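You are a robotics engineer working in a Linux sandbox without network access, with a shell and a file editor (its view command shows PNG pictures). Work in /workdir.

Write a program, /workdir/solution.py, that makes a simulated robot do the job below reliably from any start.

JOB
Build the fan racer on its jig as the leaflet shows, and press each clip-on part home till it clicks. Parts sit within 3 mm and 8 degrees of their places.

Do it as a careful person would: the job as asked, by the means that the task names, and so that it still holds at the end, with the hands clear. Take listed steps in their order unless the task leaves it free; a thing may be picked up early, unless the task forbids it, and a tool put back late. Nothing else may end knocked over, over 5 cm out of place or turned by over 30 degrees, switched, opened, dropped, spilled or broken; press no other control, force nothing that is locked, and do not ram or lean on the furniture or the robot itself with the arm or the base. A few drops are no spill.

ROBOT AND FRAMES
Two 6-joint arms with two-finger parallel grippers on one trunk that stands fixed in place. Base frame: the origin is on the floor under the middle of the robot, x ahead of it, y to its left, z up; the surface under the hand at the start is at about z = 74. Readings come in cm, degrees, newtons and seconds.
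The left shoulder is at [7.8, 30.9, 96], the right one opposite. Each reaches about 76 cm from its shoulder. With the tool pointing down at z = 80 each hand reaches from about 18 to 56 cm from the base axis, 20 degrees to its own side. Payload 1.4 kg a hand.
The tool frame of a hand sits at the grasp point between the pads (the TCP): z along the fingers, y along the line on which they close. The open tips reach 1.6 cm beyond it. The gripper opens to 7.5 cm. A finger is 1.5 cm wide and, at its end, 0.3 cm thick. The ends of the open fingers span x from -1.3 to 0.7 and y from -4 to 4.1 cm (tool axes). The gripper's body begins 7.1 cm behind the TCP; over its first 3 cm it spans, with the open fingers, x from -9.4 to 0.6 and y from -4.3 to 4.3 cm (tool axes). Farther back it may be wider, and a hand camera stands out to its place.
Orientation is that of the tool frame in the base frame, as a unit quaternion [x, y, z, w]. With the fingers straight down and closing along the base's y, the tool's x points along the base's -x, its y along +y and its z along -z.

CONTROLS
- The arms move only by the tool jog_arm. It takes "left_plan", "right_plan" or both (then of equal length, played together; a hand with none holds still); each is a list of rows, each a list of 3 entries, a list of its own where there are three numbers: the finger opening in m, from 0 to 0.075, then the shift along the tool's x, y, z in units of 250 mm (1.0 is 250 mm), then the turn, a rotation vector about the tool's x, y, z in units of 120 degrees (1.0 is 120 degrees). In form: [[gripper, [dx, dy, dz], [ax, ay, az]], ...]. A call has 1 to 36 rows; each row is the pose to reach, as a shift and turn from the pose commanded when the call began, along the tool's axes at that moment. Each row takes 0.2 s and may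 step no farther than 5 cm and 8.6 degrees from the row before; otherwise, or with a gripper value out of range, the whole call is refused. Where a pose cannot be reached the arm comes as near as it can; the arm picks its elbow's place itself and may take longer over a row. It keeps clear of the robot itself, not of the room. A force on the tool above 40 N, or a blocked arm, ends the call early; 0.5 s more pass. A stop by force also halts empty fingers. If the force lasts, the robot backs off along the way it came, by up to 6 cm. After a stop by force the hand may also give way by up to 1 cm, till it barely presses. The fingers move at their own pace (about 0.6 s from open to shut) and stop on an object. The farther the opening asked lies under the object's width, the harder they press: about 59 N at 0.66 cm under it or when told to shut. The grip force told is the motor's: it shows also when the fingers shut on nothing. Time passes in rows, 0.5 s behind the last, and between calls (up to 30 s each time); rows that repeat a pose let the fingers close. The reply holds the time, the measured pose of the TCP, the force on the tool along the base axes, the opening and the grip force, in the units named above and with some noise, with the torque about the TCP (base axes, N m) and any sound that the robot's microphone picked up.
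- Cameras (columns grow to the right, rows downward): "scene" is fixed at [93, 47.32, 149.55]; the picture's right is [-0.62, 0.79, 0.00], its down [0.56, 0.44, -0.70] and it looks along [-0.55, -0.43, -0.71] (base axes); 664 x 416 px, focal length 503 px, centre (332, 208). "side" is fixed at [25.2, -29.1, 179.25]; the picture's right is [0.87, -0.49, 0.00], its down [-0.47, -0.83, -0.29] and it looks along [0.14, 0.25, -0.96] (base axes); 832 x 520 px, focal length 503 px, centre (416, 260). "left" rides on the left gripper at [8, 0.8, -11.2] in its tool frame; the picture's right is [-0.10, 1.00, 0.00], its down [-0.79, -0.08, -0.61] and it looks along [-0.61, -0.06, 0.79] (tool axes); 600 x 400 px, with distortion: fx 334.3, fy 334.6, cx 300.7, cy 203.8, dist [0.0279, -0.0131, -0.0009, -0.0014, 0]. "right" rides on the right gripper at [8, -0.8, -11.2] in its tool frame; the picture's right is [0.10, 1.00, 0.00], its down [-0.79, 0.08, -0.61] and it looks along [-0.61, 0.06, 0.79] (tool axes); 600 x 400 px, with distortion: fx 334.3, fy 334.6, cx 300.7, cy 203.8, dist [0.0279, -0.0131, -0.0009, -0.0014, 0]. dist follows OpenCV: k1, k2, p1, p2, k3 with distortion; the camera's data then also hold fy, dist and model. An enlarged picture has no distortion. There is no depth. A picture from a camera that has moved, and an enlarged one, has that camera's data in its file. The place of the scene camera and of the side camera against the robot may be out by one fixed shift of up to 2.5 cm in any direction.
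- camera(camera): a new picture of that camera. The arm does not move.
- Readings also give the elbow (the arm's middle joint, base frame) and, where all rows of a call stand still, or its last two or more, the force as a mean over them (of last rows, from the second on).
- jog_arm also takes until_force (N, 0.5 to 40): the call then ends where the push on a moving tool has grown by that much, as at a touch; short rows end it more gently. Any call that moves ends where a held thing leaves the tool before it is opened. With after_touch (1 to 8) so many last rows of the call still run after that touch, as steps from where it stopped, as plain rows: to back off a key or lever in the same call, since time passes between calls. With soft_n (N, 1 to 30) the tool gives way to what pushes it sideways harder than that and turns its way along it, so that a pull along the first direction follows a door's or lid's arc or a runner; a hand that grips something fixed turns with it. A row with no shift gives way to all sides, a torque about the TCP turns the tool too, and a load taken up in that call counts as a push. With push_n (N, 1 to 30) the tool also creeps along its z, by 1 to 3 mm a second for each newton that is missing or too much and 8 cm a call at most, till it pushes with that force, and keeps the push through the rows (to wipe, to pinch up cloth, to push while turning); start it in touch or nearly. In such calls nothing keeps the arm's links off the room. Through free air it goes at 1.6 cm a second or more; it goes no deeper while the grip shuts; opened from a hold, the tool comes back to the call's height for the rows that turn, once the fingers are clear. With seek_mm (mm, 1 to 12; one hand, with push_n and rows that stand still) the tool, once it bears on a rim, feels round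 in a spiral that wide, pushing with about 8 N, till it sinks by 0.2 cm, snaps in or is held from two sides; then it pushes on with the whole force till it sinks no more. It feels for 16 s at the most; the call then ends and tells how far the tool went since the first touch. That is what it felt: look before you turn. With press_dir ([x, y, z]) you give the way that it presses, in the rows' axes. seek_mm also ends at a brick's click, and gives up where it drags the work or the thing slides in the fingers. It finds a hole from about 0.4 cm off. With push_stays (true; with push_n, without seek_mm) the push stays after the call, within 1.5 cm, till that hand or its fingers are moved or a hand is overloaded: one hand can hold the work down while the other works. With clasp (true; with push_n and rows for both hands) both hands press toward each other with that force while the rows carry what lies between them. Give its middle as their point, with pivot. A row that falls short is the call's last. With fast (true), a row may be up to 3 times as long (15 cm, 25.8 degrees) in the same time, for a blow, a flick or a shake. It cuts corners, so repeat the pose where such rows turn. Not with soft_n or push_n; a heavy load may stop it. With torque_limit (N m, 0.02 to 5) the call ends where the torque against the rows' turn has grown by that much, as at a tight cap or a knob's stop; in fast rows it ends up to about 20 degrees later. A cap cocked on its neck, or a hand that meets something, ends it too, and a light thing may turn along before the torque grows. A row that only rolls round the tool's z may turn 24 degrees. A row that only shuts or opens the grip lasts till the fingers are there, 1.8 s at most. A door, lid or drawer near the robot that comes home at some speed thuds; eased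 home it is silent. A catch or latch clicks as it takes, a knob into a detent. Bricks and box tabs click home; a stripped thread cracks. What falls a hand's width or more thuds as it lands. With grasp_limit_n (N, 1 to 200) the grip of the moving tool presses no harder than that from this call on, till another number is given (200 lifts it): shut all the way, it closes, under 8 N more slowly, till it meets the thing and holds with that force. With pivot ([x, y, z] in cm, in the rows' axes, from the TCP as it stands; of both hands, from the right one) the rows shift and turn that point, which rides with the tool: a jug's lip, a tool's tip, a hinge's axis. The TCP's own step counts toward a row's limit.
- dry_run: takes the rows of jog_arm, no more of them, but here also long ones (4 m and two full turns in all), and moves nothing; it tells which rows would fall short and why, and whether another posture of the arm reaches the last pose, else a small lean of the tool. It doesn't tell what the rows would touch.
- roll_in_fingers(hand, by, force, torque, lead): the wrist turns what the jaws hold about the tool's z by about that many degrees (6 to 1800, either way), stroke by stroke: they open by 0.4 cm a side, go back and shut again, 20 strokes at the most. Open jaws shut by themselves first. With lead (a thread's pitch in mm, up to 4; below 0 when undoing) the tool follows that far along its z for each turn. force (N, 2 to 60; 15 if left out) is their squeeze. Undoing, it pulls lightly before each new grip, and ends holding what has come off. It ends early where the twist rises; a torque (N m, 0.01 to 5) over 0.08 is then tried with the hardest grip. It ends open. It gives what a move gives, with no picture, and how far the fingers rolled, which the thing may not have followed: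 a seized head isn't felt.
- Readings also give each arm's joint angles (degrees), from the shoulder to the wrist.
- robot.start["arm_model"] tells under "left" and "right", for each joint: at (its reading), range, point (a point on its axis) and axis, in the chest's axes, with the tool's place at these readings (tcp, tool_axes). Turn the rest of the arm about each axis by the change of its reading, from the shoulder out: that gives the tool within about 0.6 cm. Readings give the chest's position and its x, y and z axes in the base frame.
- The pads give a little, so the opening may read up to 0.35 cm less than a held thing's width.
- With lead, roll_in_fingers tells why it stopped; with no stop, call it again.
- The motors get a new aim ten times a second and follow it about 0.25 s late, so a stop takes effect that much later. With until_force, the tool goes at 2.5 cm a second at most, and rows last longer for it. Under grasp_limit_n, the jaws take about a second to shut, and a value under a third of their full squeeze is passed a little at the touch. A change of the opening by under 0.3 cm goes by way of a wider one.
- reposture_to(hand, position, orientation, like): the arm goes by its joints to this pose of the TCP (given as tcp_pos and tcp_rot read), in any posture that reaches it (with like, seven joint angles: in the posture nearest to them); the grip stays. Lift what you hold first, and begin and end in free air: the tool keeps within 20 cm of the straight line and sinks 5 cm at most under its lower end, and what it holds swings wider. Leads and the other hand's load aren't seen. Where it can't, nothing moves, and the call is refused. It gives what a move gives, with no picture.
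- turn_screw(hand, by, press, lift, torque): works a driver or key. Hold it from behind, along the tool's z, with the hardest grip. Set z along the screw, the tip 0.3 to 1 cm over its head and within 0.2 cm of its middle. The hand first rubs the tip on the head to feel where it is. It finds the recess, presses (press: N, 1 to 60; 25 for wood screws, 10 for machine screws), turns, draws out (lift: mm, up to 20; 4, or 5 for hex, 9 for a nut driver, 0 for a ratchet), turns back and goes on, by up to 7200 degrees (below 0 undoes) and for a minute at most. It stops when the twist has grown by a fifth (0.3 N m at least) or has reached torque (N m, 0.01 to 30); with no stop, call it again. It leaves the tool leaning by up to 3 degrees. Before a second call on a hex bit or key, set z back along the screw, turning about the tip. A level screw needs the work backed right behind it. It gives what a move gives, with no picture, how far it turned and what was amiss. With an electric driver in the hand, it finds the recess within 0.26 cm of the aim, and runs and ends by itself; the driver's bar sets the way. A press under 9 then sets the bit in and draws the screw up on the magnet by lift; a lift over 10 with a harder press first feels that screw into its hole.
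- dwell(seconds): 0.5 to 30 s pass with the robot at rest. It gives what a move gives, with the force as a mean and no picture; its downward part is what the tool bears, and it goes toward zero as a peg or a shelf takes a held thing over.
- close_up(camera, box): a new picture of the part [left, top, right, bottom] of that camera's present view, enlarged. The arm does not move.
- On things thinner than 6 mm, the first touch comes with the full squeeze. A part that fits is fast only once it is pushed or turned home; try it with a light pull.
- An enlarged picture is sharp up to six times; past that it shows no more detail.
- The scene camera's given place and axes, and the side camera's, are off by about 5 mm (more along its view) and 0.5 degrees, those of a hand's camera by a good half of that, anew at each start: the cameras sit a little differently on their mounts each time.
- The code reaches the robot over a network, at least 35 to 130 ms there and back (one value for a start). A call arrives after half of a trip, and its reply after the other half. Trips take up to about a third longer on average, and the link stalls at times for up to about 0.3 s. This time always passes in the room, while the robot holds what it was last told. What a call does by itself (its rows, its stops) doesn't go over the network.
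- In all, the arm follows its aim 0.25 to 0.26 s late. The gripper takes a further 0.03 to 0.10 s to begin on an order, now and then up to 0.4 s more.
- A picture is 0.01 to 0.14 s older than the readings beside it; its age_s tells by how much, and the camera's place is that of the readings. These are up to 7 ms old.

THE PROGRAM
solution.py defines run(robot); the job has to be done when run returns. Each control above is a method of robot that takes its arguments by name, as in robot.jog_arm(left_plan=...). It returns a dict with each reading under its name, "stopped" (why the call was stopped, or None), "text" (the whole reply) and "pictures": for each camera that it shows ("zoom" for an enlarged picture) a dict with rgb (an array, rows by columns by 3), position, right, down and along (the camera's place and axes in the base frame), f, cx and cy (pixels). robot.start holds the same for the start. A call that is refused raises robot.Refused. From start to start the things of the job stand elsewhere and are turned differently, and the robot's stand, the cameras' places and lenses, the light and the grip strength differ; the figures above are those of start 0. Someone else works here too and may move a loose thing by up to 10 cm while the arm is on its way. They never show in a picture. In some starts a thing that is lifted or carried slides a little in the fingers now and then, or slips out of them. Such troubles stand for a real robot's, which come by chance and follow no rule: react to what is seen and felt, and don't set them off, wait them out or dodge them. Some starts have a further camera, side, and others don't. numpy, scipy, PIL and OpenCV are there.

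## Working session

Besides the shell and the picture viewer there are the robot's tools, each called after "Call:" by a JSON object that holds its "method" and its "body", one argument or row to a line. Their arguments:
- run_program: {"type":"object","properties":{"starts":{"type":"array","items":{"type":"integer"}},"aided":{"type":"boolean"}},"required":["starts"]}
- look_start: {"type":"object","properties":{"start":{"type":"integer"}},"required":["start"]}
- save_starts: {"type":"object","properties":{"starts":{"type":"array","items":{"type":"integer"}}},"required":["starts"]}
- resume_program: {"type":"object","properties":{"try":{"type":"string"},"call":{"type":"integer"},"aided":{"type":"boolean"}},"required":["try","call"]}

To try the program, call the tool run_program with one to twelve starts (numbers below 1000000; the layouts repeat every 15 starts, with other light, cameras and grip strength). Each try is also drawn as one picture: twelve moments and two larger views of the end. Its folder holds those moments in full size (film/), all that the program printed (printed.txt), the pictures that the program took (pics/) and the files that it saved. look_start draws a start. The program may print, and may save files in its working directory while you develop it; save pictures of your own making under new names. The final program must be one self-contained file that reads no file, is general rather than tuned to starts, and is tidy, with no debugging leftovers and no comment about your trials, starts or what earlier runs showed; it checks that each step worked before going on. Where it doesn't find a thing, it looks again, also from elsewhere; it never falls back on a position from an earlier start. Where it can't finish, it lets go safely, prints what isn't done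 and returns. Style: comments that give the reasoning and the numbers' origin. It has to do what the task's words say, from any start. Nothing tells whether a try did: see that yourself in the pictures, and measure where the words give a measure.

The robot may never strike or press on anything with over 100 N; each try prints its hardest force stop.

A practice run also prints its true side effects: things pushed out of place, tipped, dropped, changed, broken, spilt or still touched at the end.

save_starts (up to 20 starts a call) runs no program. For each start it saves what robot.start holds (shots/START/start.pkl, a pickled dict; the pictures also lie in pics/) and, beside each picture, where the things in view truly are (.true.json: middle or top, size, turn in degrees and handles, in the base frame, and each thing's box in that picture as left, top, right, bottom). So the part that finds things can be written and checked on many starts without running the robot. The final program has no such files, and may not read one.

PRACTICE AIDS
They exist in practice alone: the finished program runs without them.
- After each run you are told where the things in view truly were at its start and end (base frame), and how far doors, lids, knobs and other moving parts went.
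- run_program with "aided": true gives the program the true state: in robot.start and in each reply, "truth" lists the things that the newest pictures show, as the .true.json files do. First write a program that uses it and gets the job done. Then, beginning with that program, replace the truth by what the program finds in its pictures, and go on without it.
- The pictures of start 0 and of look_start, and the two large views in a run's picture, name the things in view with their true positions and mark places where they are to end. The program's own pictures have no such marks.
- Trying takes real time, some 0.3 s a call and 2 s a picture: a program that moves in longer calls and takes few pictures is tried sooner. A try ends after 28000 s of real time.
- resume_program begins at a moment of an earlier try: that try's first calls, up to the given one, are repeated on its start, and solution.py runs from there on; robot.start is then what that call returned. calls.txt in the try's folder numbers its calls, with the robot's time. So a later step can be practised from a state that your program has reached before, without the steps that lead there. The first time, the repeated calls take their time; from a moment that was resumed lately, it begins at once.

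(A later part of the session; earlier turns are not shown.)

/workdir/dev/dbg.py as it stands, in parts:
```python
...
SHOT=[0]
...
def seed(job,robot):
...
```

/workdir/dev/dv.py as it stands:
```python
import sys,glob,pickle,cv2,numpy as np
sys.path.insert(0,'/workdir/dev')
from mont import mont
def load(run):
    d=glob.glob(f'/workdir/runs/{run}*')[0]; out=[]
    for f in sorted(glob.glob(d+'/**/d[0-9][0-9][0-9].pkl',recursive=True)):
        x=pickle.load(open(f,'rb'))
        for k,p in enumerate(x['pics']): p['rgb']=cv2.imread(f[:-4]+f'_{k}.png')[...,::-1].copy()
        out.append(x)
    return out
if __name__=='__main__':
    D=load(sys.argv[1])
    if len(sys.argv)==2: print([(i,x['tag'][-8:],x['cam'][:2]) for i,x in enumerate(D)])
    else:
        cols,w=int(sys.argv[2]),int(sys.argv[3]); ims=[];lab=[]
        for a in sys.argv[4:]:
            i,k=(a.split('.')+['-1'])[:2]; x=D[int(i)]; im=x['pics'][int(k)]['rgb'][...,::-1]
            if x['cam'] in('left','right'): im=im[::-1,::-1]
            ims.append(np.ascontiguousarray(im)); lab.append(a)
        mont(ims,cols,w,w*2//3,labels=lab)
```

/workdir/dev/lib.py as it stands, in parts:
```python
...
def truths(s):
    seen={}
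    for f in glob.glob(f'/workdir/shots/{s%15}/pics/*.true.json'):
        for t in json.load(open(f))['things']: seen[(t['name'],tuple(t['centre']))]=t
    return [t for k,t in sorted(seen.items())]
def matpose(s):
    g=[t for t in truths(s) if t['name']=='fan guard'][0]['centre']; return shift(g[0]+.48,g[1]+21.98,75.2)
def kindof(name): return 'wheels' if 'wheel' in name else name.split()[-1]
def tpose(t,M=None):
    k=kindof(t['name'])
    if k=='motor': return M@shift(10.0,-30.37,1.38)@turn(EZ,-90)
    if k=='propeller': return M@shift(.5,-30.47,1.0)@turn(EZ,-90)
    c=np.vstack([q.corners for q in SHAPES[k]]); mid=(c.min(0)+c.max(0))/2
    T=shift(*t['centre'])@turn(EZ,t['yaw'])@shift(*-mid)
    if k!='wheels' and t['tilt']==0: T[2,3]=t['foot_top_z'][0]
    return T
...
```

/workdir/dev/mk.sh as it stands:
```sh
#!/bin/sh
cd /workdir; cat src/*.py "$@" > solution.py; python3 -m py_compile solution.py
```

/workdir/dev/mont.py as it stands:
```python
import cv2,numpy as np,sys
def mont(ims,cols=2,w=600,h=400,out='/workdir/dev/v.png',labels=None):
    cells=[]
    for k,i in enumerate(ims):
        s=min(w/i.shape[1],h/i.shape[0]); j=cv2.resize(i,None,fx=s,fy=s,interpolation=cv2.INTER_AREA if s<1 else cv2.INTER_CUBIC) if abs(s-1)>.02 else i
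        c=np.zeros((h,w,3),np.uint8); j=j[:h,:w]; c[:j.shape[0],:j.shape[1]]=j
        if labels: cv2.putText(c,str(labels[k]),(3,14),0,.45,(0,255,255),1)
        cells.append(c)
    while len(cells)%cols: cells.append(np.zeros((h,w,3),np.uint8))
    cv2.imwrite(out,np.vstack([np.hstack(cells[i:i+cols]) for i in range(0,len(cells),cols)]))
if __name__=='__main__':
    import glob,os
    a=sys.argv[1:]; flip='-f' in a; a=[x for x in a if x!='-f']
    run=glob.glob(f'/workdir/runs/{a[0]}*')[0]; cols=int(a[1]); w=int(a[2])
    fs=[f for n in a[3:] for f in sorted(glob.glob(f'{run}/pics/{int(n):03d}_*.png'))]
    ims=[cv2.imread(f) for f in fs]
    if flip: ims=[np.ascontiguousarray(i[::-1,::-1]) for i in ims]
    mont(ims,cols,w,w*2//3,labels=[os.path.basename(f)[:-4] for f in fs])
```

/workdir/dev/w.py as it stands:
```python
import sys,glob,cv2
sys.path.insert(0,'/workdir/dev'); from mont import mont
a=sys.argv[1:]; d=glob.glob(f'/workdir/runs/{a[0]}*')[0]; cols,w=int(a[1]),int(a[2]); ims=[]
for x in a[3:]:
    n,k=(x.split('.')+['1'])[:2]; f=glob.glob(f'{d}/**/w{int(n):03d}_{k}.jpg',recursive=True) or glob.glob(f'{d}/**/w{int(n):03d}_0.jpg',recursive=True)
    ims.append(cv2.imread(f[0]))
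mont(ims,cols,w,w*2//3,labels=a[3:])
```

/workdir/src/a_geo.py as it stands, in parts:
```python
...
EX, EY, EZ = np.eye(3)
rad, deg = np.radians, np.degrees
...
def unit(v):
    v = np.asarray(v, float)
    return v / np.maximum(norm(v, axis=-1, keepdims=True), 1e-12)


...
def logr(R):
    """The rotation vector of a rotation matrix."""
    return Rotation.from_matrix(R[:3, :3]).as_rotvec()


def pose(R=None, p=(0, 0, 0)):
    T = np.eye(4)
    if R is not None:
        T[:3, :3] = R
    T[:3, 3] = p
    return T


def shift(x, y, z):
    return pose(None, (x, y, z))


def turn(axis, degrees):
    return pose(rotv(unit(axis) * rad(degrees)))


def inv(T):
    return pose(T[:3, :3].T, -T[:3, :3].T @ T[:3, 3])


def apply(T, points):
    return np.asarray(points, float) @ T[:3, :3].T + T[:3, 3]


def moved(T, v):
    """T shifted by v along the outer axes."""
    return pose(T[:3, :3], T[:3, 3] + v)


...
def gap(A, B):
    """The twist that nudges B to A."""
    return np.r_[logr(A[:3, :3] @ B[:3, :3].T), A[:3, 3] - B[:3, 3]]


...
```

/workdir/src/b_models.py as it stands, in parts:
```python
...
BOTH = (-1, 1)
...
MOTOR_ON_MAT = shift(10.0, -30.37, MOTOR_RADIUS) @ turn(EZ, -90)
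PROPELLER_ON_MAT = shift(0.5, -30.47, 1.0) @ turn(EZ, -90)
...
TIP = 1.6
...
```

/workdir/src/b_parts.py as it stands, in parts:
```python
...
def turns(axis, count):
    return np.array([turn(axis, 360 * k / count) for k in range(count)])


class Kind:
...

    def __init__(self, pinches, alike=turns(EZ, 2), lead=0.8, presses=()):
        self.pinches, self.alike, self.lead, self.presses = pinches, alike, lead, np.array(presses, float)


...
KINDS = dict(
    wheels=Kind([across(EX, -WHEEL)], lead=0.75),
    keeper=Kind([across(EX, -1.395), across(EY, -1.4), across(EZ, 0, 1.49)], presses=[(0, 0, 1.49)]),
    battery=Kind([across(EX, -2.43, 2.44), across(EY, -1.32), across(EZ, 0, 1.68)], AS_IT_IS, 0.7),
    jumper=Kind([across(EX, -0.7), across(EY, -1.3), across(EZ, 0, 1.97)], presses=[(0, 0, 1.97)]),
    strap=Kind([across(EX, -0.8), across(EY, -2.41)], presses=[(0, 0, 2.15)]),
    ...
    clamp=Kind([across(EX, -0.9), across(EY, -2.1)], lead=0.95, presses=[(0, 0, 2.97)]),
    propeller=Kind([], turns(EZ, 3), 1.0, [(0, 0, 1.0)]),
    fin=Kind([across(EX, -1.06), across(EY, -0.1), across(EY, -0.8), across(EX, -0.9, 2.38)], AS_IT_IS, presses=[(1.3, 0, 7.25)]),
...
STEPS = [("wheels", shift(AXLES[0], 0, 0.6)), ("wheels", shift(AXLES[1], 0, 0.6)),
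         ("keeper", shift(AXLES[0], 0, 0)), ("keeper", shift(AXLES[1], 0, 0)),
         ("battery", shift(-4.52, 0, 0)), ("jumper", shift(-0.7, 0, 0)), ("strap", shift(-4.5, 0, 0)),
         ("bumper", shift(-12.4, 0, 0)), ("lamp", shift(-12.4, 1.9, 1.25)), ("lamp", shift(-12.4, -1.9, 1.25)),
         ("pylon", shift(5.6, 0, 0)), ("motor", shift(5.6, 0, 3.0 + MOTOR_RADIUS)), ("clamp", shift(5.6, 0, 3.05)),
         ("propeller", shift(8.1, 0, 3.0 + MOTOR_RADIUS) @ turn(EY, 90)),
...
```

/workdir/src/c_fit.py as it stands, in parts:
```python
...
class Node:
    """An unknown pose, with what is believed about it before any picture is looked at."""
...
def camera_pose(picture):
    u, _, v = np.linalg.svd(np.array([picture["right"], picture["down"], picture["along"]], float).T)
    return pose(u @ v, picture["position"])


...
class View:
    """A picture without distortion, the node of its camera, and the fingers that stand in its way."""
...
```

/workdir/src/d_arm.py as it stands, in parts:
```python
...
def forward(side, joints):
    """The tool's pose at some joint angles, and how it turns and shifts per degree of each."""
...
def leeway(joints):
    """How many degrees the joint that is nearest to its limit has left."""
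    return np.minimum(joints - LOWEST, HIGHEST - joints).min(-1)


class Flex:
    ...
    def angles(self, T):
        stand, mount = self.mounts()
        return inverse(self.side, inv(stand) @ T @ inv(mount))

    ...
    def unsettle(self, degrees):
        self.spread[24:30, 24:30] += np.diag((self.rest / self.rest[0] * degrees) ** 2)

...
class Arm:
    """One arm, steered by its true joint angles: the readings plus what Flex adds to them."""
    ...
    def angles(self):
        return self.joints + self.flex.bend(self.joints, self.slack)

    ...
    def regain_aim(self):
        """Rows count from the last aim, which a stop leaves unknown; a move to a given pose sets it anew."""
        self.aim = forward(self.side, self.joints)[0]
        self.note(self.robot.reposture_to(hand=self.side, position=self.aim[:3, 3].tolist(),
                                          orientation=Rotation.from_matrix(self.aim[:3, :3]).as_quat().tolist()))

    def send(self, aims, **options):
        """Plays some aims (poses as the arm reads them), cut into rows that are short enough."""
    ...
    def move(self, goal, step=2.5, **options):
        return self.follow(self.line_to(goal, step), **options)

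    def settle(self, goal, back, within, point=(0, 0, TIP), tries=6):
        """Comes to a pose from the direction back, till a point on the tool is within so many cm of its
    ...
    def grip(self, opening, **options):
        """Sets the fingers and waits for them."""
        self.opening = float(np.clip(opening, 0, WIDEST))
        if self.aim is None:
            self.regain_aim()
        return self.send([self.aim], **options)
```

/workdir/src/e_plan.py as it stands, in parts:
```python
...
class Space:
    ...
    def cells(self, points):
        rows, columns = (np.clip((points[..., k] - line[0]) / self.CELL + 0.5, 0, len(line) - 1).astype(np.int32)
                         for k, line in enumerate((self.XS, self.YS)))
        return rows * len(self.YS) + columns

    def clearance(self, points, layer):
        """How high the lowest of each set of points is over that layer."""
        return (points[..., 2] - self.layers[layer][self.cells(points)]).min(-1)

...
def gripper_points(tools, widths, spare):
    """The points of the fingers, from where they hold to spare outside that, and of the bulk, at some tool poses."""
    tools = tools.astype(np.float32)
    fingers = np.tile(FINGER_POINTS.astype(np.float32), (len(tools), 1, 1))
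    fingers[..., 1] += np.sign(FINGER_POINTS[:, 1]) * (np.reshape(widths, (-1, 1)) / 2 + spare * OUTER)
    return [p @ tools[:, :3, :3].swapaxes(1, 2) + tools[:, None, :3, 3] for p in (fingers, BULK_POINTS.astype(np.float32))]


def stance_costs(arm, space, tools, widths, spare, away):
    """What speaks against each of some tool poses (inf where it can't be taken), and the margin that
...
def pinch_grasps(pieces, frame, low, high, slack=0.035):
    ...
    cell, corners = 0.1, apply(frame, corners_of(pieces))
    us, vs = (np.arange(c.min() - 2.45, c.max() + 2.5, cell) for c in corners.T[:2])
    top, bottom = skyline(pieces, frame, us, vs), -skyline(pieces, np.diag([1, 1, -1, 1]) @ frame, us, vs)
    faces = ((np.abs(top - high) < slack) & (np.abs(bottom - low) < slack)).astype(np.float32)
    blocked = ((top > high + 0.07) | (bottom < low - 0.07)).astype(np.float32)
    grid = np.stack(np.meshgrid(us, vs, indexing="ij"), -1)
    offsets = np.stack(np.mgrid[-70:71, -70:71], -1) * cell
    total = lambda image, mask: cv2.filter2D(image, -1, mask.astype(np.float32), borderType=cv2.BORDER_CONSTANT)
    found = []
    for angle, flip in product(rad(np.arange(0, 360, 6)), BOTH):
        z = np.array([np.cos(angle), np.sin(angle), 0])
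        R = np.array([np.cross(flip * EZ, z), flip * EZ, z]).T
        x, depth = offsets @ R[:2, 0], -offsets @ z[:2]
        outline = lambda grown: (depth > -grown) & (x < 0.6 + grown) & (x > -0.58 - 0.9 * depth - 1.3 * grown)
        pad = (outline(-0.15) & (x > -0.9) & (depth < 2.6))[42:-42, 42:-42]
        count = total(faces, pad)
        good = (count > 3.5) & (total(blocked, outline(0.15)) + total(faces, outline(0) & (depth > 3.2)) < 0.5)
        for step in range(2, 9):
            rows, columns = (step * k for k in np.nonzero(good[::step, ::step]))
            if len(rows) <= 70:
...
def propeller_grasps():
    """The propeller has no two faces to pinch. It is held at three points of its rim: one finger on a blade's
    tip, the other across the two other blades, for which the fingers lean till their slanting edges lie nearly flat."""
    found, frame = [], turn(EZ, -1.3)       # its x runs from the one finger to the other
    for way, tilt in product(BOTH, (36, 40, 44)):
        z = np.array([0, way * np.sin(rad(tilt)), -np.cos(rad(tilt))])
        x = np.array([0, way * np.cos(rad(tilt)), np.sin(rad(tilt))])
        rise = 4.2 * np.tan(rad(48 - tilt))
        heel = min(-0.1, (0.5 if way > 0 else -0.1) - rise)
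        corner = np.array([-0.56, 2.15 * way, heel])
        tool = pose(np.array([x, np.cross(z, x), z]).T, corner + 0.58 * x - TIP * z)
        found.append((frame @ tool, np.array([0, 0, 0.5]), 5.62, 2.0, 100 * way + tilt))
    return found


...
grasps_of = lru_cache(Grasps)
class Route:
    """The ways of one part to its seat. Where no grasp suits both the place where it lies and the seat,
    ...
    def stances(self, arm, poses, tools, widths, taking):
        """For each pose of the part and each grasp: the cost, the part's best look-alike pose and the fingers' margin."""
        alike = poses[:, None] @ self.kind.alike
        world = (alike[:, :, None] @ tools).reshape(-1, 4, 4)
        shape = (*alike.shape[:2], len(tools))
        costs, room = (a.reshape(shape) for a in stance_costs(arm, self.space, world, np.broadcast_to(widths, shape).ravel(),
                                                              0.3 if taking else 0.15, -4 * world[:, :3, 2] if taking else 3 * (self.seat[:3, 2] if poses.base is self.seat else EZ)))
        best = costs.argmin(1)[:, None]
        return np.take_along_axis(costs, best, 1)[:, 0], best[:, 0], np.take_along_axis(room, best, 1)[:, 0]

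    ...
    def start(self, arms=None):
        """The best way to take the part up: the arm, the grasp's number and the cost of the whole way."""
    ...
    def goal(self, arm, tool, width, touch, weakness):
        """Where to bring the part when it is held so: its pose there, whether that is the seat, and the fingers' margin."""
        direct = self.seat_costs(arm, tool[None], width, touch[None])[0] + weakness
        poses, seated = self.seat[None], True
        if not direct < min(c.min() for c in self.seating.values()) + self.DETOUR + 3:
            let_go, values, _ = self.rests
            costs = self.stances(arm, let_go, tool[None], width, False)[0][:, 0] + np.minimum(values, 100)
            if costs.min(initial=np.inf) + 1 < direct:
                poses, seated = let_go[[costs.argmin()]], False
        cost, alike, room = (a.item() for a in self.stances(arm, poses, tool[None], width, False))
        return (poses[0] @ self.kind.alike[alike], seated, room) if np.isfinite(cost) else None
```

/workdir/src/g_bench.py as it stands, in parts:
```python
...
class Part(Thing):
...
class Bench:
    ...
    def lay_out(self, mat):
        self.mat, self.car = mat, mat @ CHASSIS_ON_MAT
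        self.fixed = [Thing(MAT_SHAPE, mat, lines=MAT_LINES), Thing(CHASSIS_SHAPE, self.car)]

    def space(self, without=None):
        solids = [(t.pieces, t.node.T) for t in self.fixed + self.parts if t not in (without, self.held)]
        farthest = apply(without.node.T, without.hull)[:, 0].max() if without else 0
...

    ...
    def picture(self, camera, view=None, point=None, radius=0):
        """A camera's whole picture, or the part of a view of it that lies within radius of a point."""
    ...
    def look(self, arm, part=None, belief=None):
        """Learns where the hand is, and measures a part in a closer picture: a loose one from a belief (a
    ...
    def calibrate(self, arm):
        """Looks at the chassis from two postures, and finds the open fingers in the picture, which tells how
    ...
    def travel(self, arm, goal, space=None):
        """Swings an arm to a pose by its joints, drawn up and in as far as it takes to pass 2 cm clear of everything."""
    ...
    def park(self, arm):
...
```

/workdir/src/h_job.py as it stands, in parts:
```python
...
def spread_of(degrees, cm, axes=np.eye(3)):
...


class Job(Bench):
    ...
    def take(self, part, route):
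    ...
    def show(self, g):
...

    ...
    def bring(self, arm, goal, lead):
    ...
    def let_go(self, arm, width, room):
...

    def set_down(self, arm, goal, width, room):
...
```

```bash
cd /workdir && python3 - <<'E'
p='src/e_plan.py'; s=open(p).read()
s=s.replace('''    found, frame = [], turn(EZ, -1.3)       # its x runs from the one finger to the other
    for way, tilt in product(BOTH, (36, 40, 44)):
''','''    found = []
    for way, tilt in product(BOTH, (32, 36, 40, 44)):
        frame = turn(EZ, 8 - 2 * way)       # its x runs from the one finger to the other
''').replace("corner = np.array([-0.56, 2.15 * way, heel])","corner = np.array([-0.6, 2.15 * way, heel])").replace("5.62, 2.0,","5.6, 2.0,")
open(p,'w').write(s)
E
cat > dev/t16.py <<'E'
exec(open('/workdir/dev/lib.py').read())
class R: start=None
for s in (2,11,5):
    r=R(); r.start=pickle.load(open(f'shots/{s}/start.pkl','rb')); job=Job(r); M=matpose(s); job.lay_out(M)
    for t in truths(s): job.parts.append(Part(kindof(t['name']),tpose(t,M)))
    for kind,S in STEPS[:13]:
        p=[p for p in job.parts if p.kind==kind and not p.seated][0]; p.seated=True; p.node=Node(job.car@S)
    p=[p for p in job.parts if p.kind=='propeller'][0]
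    sp=job.space(p); g=grasps_of('propeller'); arm=job.arms[1]
    for name,T in (('seat',job.car@STEPS[13][1]),('pick',p.node.T)):
      for a in range(0,360,120):
        for n in (2,6):
            tool=T@turn(EZ,a)@g.tool[n]
            if tool[2,2]>0: continue
            j=arm.flex.angles(tool); f,b=gripper_points(tool[None],g.width[n],.15)
            h=f[0,:,2]-sp.layers[0][sp.cells(f[0])]
            print(s,name,a,n,'z',tool[:3,2].round(2),'j',j.round(),'lee',leeway(j).round(),'fing',[sp.clearance(f,l)[0].round(1) for l in (0,2)],apply(inv(job.car),f[0,h.argmin()]).round(1),'bulk',[sp.clearance(b,l)[0].round(1) for l in (4,6)])
E
python3 dev/t16.py
```

```text
2 seat 0 2 z [-0.63  0.77 -0.11] j [ 11. 100.  14. 143.  61. -86.] lee -58.0 fing [np.float32(-3.4), np.float32(-4.4)] [ 7.6 -0.2  1.5] bulk [np.float32(-2.7), np.float32(-4.8)]
2 seat 120 2 z [ 0.41  0.77 -0.49] j [ 17.  39. 124. -35.  37. -73.] lee 41.0 fing [np.float32(-4.5), np.float32(-4.9)] [ 7.4 -1.2  0.5] bulk [np.float32(-3.2), np.float32(-5.9)]
2 seat 240 6 z [-0.26  0.77 -0.59] j [ 12.  72.  42.  75.  53. -71.] lee 10.0 fing [np.float32(0.0), np.float32(-0.1)] [8.8 2.3 0. ] bulk [np.float32(-2.5), np.float32(-4.4)]
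2 pick 0 2 z [-0.63 -0.11 -0.77] j [  2.  93.  14. 113.  -5.  -6.] lee -28.0 fing [np.float32(0.3), np.float32(0.2)] [33.  -5.8 -1.1] bulk [np.float32(0.9), np.float32(-4.2)]
2 pick 0 6 z [ 0.64  0.07 -0.77] j [ -2.  34. 146. -40.   5. 173.] lee -59.0 fing [np.float32(0.9), np.float32(0.8)] [26.9 -2.2 -0.5] bulk [np.float32(1.4), np.float32(0.5)]
2 pick 120 2 z [ 0.41 -0.49 -0.77] j [  15.   39.  127.   -6.  -36. -121.] lee -7.0 fing [np.float32(-6.9), np.float32(-7.1)] [22.3 -4.8  0. ] bulk [np.float32(-6.2), np.float32(-8.3)]
2 pick 120 6 z [-0.38  0.52 -0.77] j [-13.  79.  42.  92.  25.  34.] lee -7.0 fing [np.float32(0.9), np.float32(0.8)] [30.8 -8.  -0.5] bulk [np.float32(1.4), np.float32(0.5)]
2 pick 240 2 z [ 0.22  0.6  -0.77] j [-19.  48. 105.  26.  40.  91.] lee 23.0 fing [np.float32(0.3), np.float32(0.2)] [27.7 -5.4 -1.1] bulk [np.float32(1.9), np.float32(-0.0)]
2 pick 240 6 z [-0.26 -0.59 -0.77] j [ 13.  72.  56.  80. -31. -45.] lee 5.0 fing [np.float32(-6.3), np.float32(-6.4)] [22.4 -5.6  0.6] bulk [np.float32(-5.4), np.float32(-7.8)]
11 seat 0 2 z [-0.63  0.77 -0.11] j [  1.  99.  14. 147.  51. -90.] lee -62.0 fing [np.float32(-3.4), np.float32(-4.4)] [ 7.6 -0.2  1.5] bulk [np.float32(-2.7), np.float32(-4.8)]
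11 seat 120 2 z [ 0.41  0.77 -0.49] j [  1.  50.  97.  -8.  49. -88.] lee 26.0 fing [np.float32(-4.5), np.float32(-4.9)] [ 7.4 -1.2  0.5] bulk [np.float32(-3.2), np.float32(-5.9)]
11 seat 240 6 z [-0.26  0.77 -0.59] j [  0.  87.  14. 102.  50. -89.] lee -17.0 fing [np.float32(0.0), np.float32(-0.1)] [8.8 2.3 0. ] bulk [np.float32(-2.5), np.float32(-4.4)]
11 pick 0 2 z [-0.63 -0.11 -0.77] j [ -7.  93.  14. 112. -11. -13.] lee -27.0 fing [np.float32(0.3), np.float32(0.2)] [33.  -5.8 -1.1] bulk [np.float32(0.9), np.float32(-1.5)]
11 pick 0 6 z [ 0.64  0.07 -0.77] j [-17.  45. 115. -18.  14. 162.] lee -48.0 fing [np.float32(0.9), np.float32(0.8)] [26.9 -2.2 -0.5] bulk [np.float32(1.4), np.float32(0.5)]
11 pick 120 2 z [ 0.41 -0.49 -0.77] j [  -2.   50.  105.   -4.  -29. -139.] lee -25.0 fing [np.float32(-6.9), np.float32(-7.1)] [22.3 -4.8  0. ] bulk [np.float32(-6.2), np.float32(-8.3)]
11 pick 120 6 z [-0.38  0.52 -0.77] j [-20.  92.  14. 109.  21.  27.] lee -24.0 fing [np.float32(0.9), np.float32(0.8)] [30.8 -8.  -0.5] bulk [np.float32(1.4), np.float32(0.5)]
11 pick 240 2 z [ 0.22  0.6  -0.77] j [-26.  78.  42.  65.  40.  82.] lee 12.0 fing [np.float32(0.3), np.float32(0.2)] [27.7 -5.4 -1.1] bulk [np.float32(1.9), np.float32(-0.0)]
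11 pick 240 6 z [-0.26 -0.59 -0.77] j [  1.  91.  14.  94. -36. -59.] lee -16.0 fing [np.float32(-6.3), np.float32(-6.4)] [22.4 -5.6  0.6] bulk [np.float32(-5.4), np.float32(-7.8)]
5 seat 0 2 z [-0.63  0.77 -0.11] j [ 15.  99.  14. 143.  64. -84.] lee -58.0 fing [np.float32(-3.4), np.float32(-4.4)] [ 7.6 -0.2  1.5] bulk [np.float32(-2.7), np.float32(-4.8)]
5 seat 120 2 z [ 0.41  0.77 -0.49] j [ 22.  47. 106. -27.  34. -70.] lee 44.0 fing [np.float32(-4.5), np.float32(-4.9)] [ 7.4 -1.2  0.5] bulk [np.float32(-3.2), np.float32(-5.9)]
5 seat 240 6 z [-0.26  0.77 -0.59] j [ 16.  86.  14.  84.  54. -65.] lee -16.0 fing [np.float32(0.0), np.float32(-0.1)] [8.8 2.3 0. ] bulk [np.float32(-2.5), np.float32(-4.4)]
5 pick 0 2 z [-0.63 -0.11 -0.77] j [  7.  93.  14. 113.  -2.  -2.] lee -28.0 fing [np.float32(0.3), np.float32(0.2)] [33.  -5.8 -1.1] bulk [np.float32(0.9), np.float32(-1.5)]
5 pick 0 6 z [ 0.64  0.07 -0.77] j [   7.   39.  133.  -32.   -0. -179.] lee -65.0 fing [np.float32(0.9), np.float32(0.8)] [26.9 -2.2 -0.5] bulk [np.float32(1.4), np.float32(0.5)]
5 pick 120 2 z [ 0.41 -0.49 -0.77] j [  21.   47.  108.    9.  -37. -115.] lee -1.0 fing [np.float32(-6.9), np.float32(-7.1)] [22.3 -4.8  0. ] bulk [np.float32(-6.2), np.float32(-8.3)]
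5 pick 120 6 z [-0.38  0.52 -0.77] j [ -7.  92.  14. 104.  28.  40.] lee -19.0 fing [np.float32(0.9), np.float32(0.8)] [30.8 -8.  -0.5] bulk [np.float32(1.4), np.float32(0.5)]
5 pick 240 2 z [ 0.22  0.6  -0.77] j [-10.  53.  96.  23.  39. 103.] lee 11.0 fing [np.float32(0.3), np.float32(0.2)] [27.7 -5.4 -1.1] bulk [np.float32(1.9), np.float32(-0.0)]
5 pick 240 6 z [-0.26 -0.59 -0.77] j [ 17.  92.  14. 103. -29. -41.] lee -18.0 fing [np.float32(-6.3), np.float32(-6.4)] [22.4 -5.6  0.6] bulk [np.float32(-5.4), np.float32(-7.8)]
```

```bash
cd /workdir && cat >> dev/dbg.py <<'E'
_note=Arm.note
def _n(self,r):
    for l in r.get('text','').split('\n'):
        if l.startswith('heard'): print('   [%s t=%.0f]'%(l,r['time']))
    return _note(self,r)
Arm.note=_n
def outside(job,point,radius=5,cam='scene'):
    p=job.robot.start['pictures'][cam]; v=View(p,Node(camera_pose(p)))
    SHOT[0]+=1; cv2.imwrite(f'w{SHOT[0]:03d}_0.jpg',job.picture(cam,v,point,radius)['rgb'][...,2::-1]); return SHOT[0]
def press_dir(arm,way):
    return (arm.aim[:3,:3].T@(arm.tool[:3,:3]@forward(arm.side,arm.joints)[0][:3,:3].T).T@way).tolist()
E
cat > dev/x3.py <<'E'
def mk(c,z,tip,flip=1):
    z=unit(z); y=unit(c-np.dot(c,z)*z)*flip; return pose(np.array([np.cross(y,z),y,z]).T,np.array(tip,float)-TIP*z)
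def run(robot):
    job=Job(robot); seed(job,robot); arm=job.arms[1]
    for a in job.arms[::-1]: job.park(a)
    job.calibrate(arm)
    part=[p for p in job.parts if p.kind=='propeller'][0]; B=turn(EZ,183.3); s45=np.sqrt(.5); g=grasps_of('propeller')
    tests=[('wide+44',[g.tool[7]],5.6),('wide-44',[g.tool[3]],5.6),
           ('gap21',[B@mk(EX,(0,w*.36,-.93),(.8,w*.3,-.25),f) for w in BOTH for f in BOTH],5.2),
           ('chord0',[B@mk(EY,-EZ,(2.0,.17,-.3),f) for f in BOTH],2.35),
           ('chord45',[B@mk(np.array([0,.955,.3]),np.array([-s45,.3*s45,-.955*s45]),(1.5,.3,.1),f) for f in BOTH],2.45)]
    for name,tools,width in tests:
      try:
        W=np.array([part.node.T@a@t for a in turns(EZ,3) for t in tools]); c,room=stance_costs(arm,job.space(part),W,np.full(len(W),width),.3,-4*W[:,:3,2])
        print(name,c)
        if not np.isfinite(c.min()): continue
        k=c.argmin(); part.node=Node(part.node.T@turns(EZ,3)[k//len(tools)]); tool=tools[k%len(tools)]
        stance=lambda back: part.node.T@tool@shift(0,0,-back)
        arm.opening=width+.9; job.travel(arm,stance(6.5)); s1=job.look(arm,part,Node(part.node.T,.15,4))
        arm.move(stance(2.5)); s2=job.look(arm,part,Node(part.node.T,.1,2)); print('  pose',job.show(gap(part.node.T,job.mat@MOTOR_ON_MAT@inv(MOTOR_ON_MAT)@PROPELLER_ON_MAT)))
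        arm.move(stance(0),1.); off=arm.settle(stance(0),-stance(0)[:3,2],.1)
        T0=part.node.T; arm.grip(width-1.5); arm.flex.unsettle(.1)
        s3=job.look(arm,part,Node(T0,.2,6)); h0=inv(job.view.eye.T)@part.node.T
        print(f'  sup {s1:.2f} {s2:.2f} {s3:.2f} off {off:.2f} w {arm.width} F {arm.reply["right_grasp_force"]} moved',job.show(gap(inv(T0)@part.node.T,np.eye(4))),'shot',SHOT[0],outside(job,part.centre))
        for F in (8,20):
            p0=arm.tool; r=arm.send([arm.aim]*8,push_n=F,press_dir=press_dir(arm,-EZ)); arm.aim=None; arm.flex.unsettle(.2)
            s=job.look(arm,part,Node(part.node.T,.2,6)); h=inv(job.view.eye.T)@part.node.T
            print(f'  push {F} sup {s:.2f} w {arm.width} tool',job.show(gap(arm.tool,p0)),'inhand',job.show(gap(inv(h0)@h,np.eye(4))),r['stopped'],SHOT[0])
        arm.grip(width+1); arm.move(arm.tool@shift(0,0,-5)); s=job.look(arm,part,Node(T0,.2,8))
        print(f'  left {s:.2f}',job.show(gap(inv(T0)@part.node.T,np.eye(4))),SHOT[0])
      except Trouble as e: print('TROUBLE',e)
E
dev/mk.sh dev/dbg.py dev/x3.py
```

```text
(no output)
```

Call:
{"method": "run_program", "body": {
  "starts": [2,9],
  "aided": true
}}

```text
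start 2: the program crashed; ended at 35 s after 29 calls; force stops 0; side effects: racer propeller is still touched; racer board is still touched; picture: runs/013_start2/film.png
truly, at the start (base frame, cm): racer wheel set middle [38.0, 39.9, 76.6], turned 179.0 degrees; racer wheel set middle [53.2, 38.2, 76.6], turned 127.0 degrees; racer battery middle [31.7, -19.3, 76.0], turned -121.0 degrees; racer motor middle [55.5, -30.8, 76.6], turned -180.0 degrees; axle keeper middle [38.8, 30.0, 75.9], turned -76.0 degrees; axle keeper middle [43.8, 32.2, 75.9], turned 29.0 degrees; bumper middle [27.5, 15.8, 75.0], turned -10.0 degrees; marker lamp middle [44.3, 37.9, 74.9], turned -167.0 degrees; marker lamp middle [31.1, 8.9, 76.1], turned -170.0 degrees; battery strap middle [43.1, 5.4, 76.3], turned 155.0 degrees; power jumper middle [57.8, -4.3, 76.2], turned 67.0 degrees; motor pylon middle [58.9, 3.6, 77.2], turned 97.0 degrees; motor clamp middle [32.4, -1.4, 76.7], turned 43.0 degrees; pink propeller middle [46.2, -30.0, 76.7], turned -90.0 degrees; fan guard middle [45.0, -22.0, 79.4], turned -90.0 degrees; tail fin middle [60.1, -34.3, 78.9], turned -92.0 degrees
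truly, at the end (base frame, cm): racer wheel set middle [38.0, 39.9, 76.6], turned 179.0 degrees; racer wheel set middle [53.2, 38.2, 76.6], turned 127.0 degrees; racer battery middle [31.7, -19.3, 76.0], turned -121.0 degrees; racer motor middle [55.5, -30.8, 76.6], turned 180.0 degrees; axle keeper middle [38.8, 30.0, 75.9], turned -76.0 degrees; axle keeper middle [43.8, 32.2, 75.9], turned 29.0 degrees; bumper middle [27.5, 15.8, 75.0], turned -10.0 degrees; marker lamp middle [44.3, 37.9, 74.9], turned -167.0 degrees; marker lamp middle [31.1, 8.9, 76.1], turned -170.0 degrees; battery strap middle [43.1, 5.4, 76.3], turned 155.0 degrees; power jumper middle [57.8, -4.3, 76.2], turned 67.0 degrees; motor pylon middle [58.9, 3.6, 77.2], turned 97.0 degrees; motor clamp middle [32.4, -1.4, 76.7], turned 43.0 degrees; pink propeller middle [46.2, -30.0, 76.7], turned -91.0 degrees; fan guard middle [45.0, -22.0, 79.4], turned -90.0 degrees; tail fin middle [60.1, -34.3, 78.9], turned -92.0 degrees
wide+44 [inf inf inf]
wide-44 [ inf  inf 1.86]
  pose -0.7,0.2,-120.0° 0.02,0.00,0.00
  sup 0.66 0.67 0.53 off 0.17 w 5.4 F 59.9 moved 0.4,-0.8,-0.6° 0.04,-0.01,-0.02 shot 6 7
  push 8 sup 0.53 w 5.4 tool 0.0,0.0,-0.0° 0.00,-0.00,0.00 inhand -0.0,0.0,0.0° -0.00,0.00,0.00 None 8
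Traceback (most recent call last):
  File "solution.py", line 1563, in run
    p0=arm.tool; r=arm.send([arm.aim]*8,push_n=F,press_dir=press_dir(arm,-EZ)); arm.aim=None; arm.flex.unsettle(.2)
                                                           ~~~~~~~~~^^^^^^^^^
  File "solution.py", line 1537, in press_dir
    return (arm.aim[:3,:3].T@(arm.tool[:3,:3]@forward(arm.side,arm.joints)[0][:3,:3].T).T@way).tolist()
            ~~~~~~~^^^^^^^
TypeError: 'NoneType' object is not subscriptable

start 9: the program crashed; ended at 35 s after 29 calls; force stops 0; side effects: racer propeller is still touched; racer board is still touched; picture: runs/013_start9/film.png
truly, at the start (base frame, cm): racer wheel set middle [58.3, 8.2, 77.1], turned -40.0 degrees; racer wheel set middle [47.3, 34.4, 76.6], turned 163.0 degrees; racer battery middle [34.9, -10.5, 76.0], turned -94.0 degrees; racer motor middle [55.5, -35.8, 76.6], turned -180.0 degrees; axle keeper middle [28.0, 31.5, 75.4], turned 147.0 degrees; axle keeper middle [59.4, -12.4, 75.9], turned 139.0 degrees; bumper middle [30.9, 10.9, 76.2], turned -34.0 degrees; marker lamp middle [53.0, 20.9, 76.1], turned -30.0 degrees; marker lamp middle [57.0, 29.2, 76.1], turned -81.0 degrees; battery strap middle [29.6, 2.7, 75.8], turned -117.0 degrees; power jumper middle [40.3, -32.3, 76.2], turned -130.0 degrees; motor pylon middle [58.7, -28.0, 77.2], turned -36.0 degrees; motor clamp middle [50.5, -20.2, 76.7], turned 89.0 degrees; pink propeller middle [46.2, -35.0, 76.7], turned -90.0 degrees; fan guard middle [45.0, -27.0, 79.4], turned -90.0 degrees; tail fin middle [30.9, -19.6, 78.9], turned -46.0 degrees
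truly, at the end (base frame, cm): racer wheel set middle [58.3, 8.2, 77.1], turned -40.0 degrees; racer wheel set middle [47.3, 34.4, 76.6], turned 163.0 degrees; racer battery middle [34.9, -10.5, 76.0], turned -94.0 degrees; racer motor middle [55.5, -35.8, 76.6], turned 180.0 degrees; axle keeper middle [28.0, 31.4, 75.4], turned 147.0 degrees; axle keeper middle [59.4, -12.4, 75.9], turned 139.0 degrees; bumper middle [30.9, 10.9, 76.2], turned -34.0 degrees; marker lamp middle [53.0, 20.9, 76.1], turned -30.0 degrees; marker lamp middle [57.0, 29.2, 76.1], turned -81.0 degrees; battery strap middle [29.6, 2.7, 75.8], turned -117.0 degrees; power jumper middle [40.3, -32.3, 76.2], turned -130.0 degrees; motor pylon middle [58.7, -28.0, 77.2], turned -36.0 degrees; motor clamp middle [50.5, -20.2, 76.7], turned 89.0 degrees; pink propeller middle [46.2, -35.0, 76.7], turned -90.0 degrees; fan guard middle [45.0, -27.0, 79.4], turned -90.0 degrees; tail fin middle [30.9, -19.6, 78.9], turned -46.0 degrees
wide+44 [inf inf inf]
wide-44 [ inf  inf 1.85]
  pose -0.5,0.2,-120.0° 0.02,-0.00,0.01
  sup 0.60 0.62 0.49 off 0.15 w 5.4 F 58.5 moved 0.0,-0.0,-0.2° 0.03,-0.03,-0.01 shot 6 7
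  push 8 sup 0.50 w 5.4 tool -0.0,0.0,-0.0° 0.00,0.00,0.00 inhand -0.2,0.5,-0.0° -0.00,0.00,0.00 None 8
Traceback (most recent call last):
  File "solution.py", line 1563, in run
    p0=arm.tool; r=arm.send([arm.aim]*8,push_n=F,press_dir=press_dir(arm,-EZ)); arm.aim=None; arm.flex.unsettle(.2)
                                                           ~~~~~~~~~^^^^^^^^^
  File "solution.py", line 1537, in press_dir
    return (arm.aim[:3,:3].T@(arm.tool[:3,:3]@forward(arm.side,arm.joints)[0][:3,:3].T).T@way).tolist()
            ~~~~~~~^^^^^^^
TypeError: 'NoneType' object is not subscriptable
```

```bash
cd /workdir && python3 dev/w.py 013_start2 3 660 5.0 6.1 7.0; cp dev/v.png dev/v1.png; ls runs/013_start2/film
```

```text
00_0s.png
01_7s.png
02_7s.png
03_13s.png
04_19s.png
05_19s.png
06_24s.png
07_24s.png
08_30s.png
09_35s.png
10_35s.png
11_35s.png
```

View /workdir/dev/v1.png

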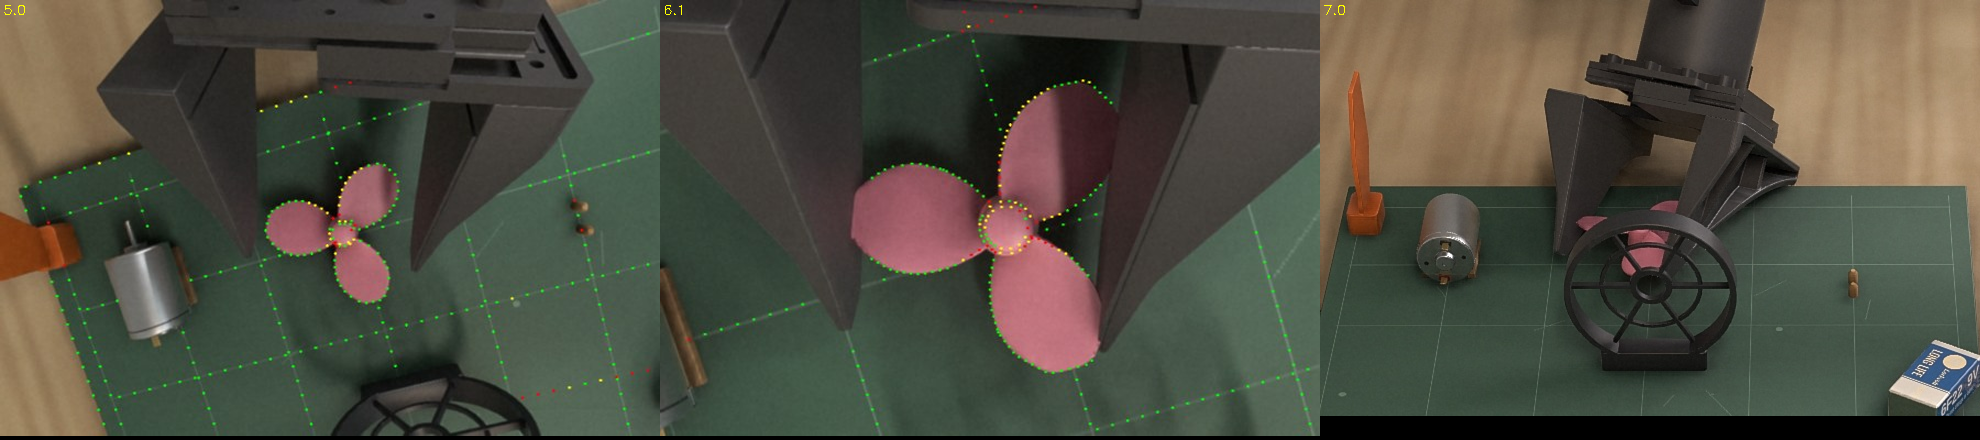

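View /workdir/runs/013_start2/film.png

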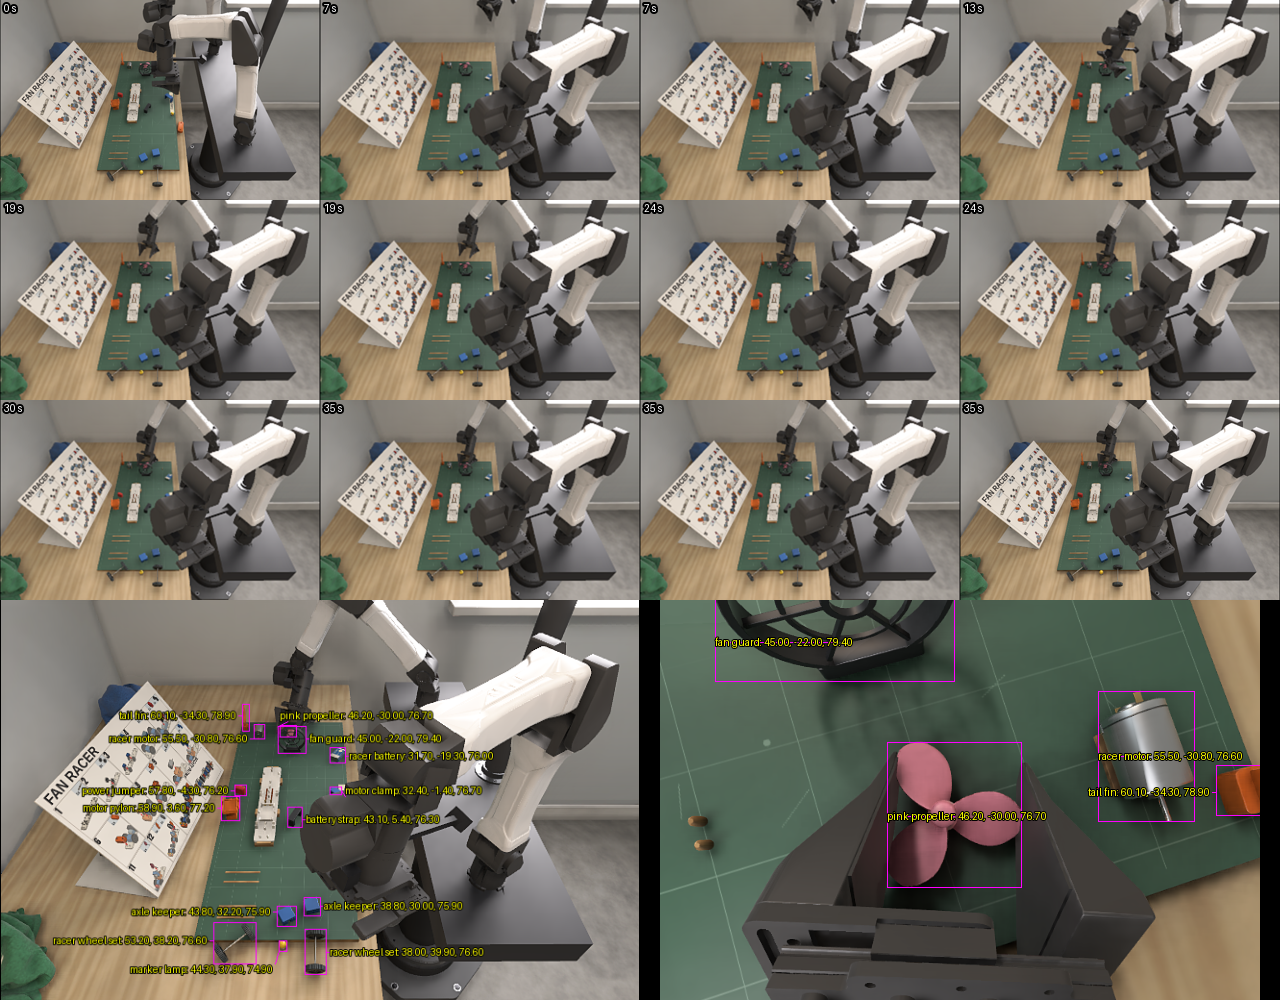

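```bash
cd /workdir && python3 - <<'E'
p='src/e_plan.py'; s=open(p).read()
s=s.replace('''        alike = poses[:, None] @ self.kind.alike
''','''        seating = poses.base is self.seat
        alike = poses[:, None] @ (self.kind.spins if seating else self.kind.alike)
''').replace("(self.seat[:3, 2] if poses.base is self.seat else EZ)","(self.seat[:3, 2] if seating else EZ)")
s=s.replace("return (poses[0] @ self.kind.alike[alike], seated, room)","return (poses[0] @ (self.kind.spins if seated else self.kind.alike)[alike], seated, room)")
s=s.replace("2.15 * way","1.98 * way").replace("5.6, 2.0,","5.5, 2.0,").replace("(32, 36, 40, 44)","(36, 40, 44)")
open(p,'w').write(s)
p='src/b_parts.py'; s=open(p).read()
s=s.replace("lead=0.8, presses=()):","lead=0.8, presses=(), spins=None):\n        self.spins = alike if spins is None else spins").replace("turns(EZ, 3), 1.0, [(0, 0, 1.0)])","turns(EZ, 3), 1.0, [(0, 0, 1.0)], turns(EZ, 36))")
open(p,'w').write(s)
E
cat > dev/x2.py <<'E'
def press(job,arm,goal):
    part=job.held; clip=len(KINDS[part.kind].presses)
    t0=arm.reply['time']; p0=arm.tool; rel=lambda: job.show(gap(inv(goal)@part.node.T,np.eye(4)))
    if not clip:
        r=arm.move(goal@shift(0,0,-.1)@inv(arm.eye@job.hold),.5); arm.flex.unsettle(.2)
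        s=job.look(arm,part,spread_of(3,.2)); print('  lowered',round(s,2),rel(),'shot',SHOT[0])
        if (inv(goal)@part.node.T)[2,3]<.15: return
    if arm.aim is None: arm.regain_aim()
    r=arm.send([arm.aim]*3,push_n=20,seek_mm=4,press_dir=press_dir(arm,-goal[:3,2])); arm.aim=None
    print('  SEEK',round(r['time']-t0,1),'s',(r['stopped'] or '')[29:70],[l[-30:] for l in r['text'].split('\n') if 'first touch' in l])
    arm.flex.unsettle(.2)
    s=job.look(arm,part,spread_of(3,.2)); print('  after',round(s,2),rel(),'shot',SHOT[0],outside(job,part.centre))
    if clip and 'heard: snap' not in r['text']:
        arm.regain_aim(); r=arm.send([arm.aim]*12,push_n=30,press_dir=press_dir(arm,-goal[:3,2])); arm.aim=None
        s=job.look(arm,part,spread_of(3,.2)); print('  PUSH30',r['stopped'],round(s,2),rel(),'shot',SHOT[0])
def aside(job,part):
    route=Route(job.arms,job.space(part),job.mat,part,job.car@STEPS[-1][1])
    arm,n=job.take(part,route); g=route.grasps; tool=inv(arm.eye@job.hold)
    P=np.array([job.mat@shift(x,y,0)@turn(EZ,a) for x in(-11,-8,-5) for y in (-4,0,4) for a in(-90,-60,-120)])
    sp=job.space(); free=np.array([sp.clearance(apply(T,part.hull)[None]+(0,0,1.4),6)[0]>0 for T in P])
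    c,_,room=route.stances(arm,P,tool[None],g.width[n],False); c=c[:,0]+10*~free; k=c.argmin(); print('  aside',c[k])
    job.set_down(arm,P[k],g.width[n],room[k,0])
def run(robot):
    job=Job(robot); seed(job,robot)
    for arm in job.arms[::-1]: job.park(arm)
    front=job.mat[1,3]>4 or job.mat[0,3]>54 and job.mat[1,3]>-1
    for arm in job.arms:
        s=job.calibrate(arm)
        if arm is job.arms[0]: job.park(arm)
    for kind,S in (STEPS[:10] if front else STEPS[10:]):
        cands=[p for p in job.parts if p.kind==kind and not p.seated and p.flat]
        if not cands: continue
        part=cands[0]; seat=job.car@S
        try:
            if kind=='propeller': aside(job,[p for p in job.parts if p.kind=='guard'][0])
            for hop in range(3):
                route=Route(job.arms,job.space(part),job.mat,part,seat)
                arm,n=job.take(part,route); g=route.grasps
                goal,final,room=route.goal(arm,inv(arm.eye@job.hold),g.width[n],g.touch[n],g.weakness[n])
                if final: break
                job.set_down(arm,goal,g.width[n],room)
            print('  goal room',room,'spin',deg(logr(inv(seat)@goal))[2].round())
            job.bring(arm,goal,KINDS[kind].lead)
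            press(job,arm,goal)
            job.let_go(arm,g.width[n],room); part.seated=True
            s=job.look(arm,part,Node(part.node.T,.2,3)); print('  END',kind,round(s,2),job.show(gap(inv(goal)@part.node.T,np.eye(4))),'t',arm.reply['time'],'shot',SHOT[0])
        except (Trouble,TypeError) as e:
            print('TROUBLE',e,SHOT[0]); job.held=None; arm=job.arms[0] if job.arms[0].reply['time']>job.arms[1].reply['time'] else job.arms[1]
            arm.grip(arm.width+1); arm.move(moved(arm.tool,6*EZ))
    for i in range(40): print()
E
dev/mk.sh dev/dbg.py dev/x2.py
```

```text
(no output)
```

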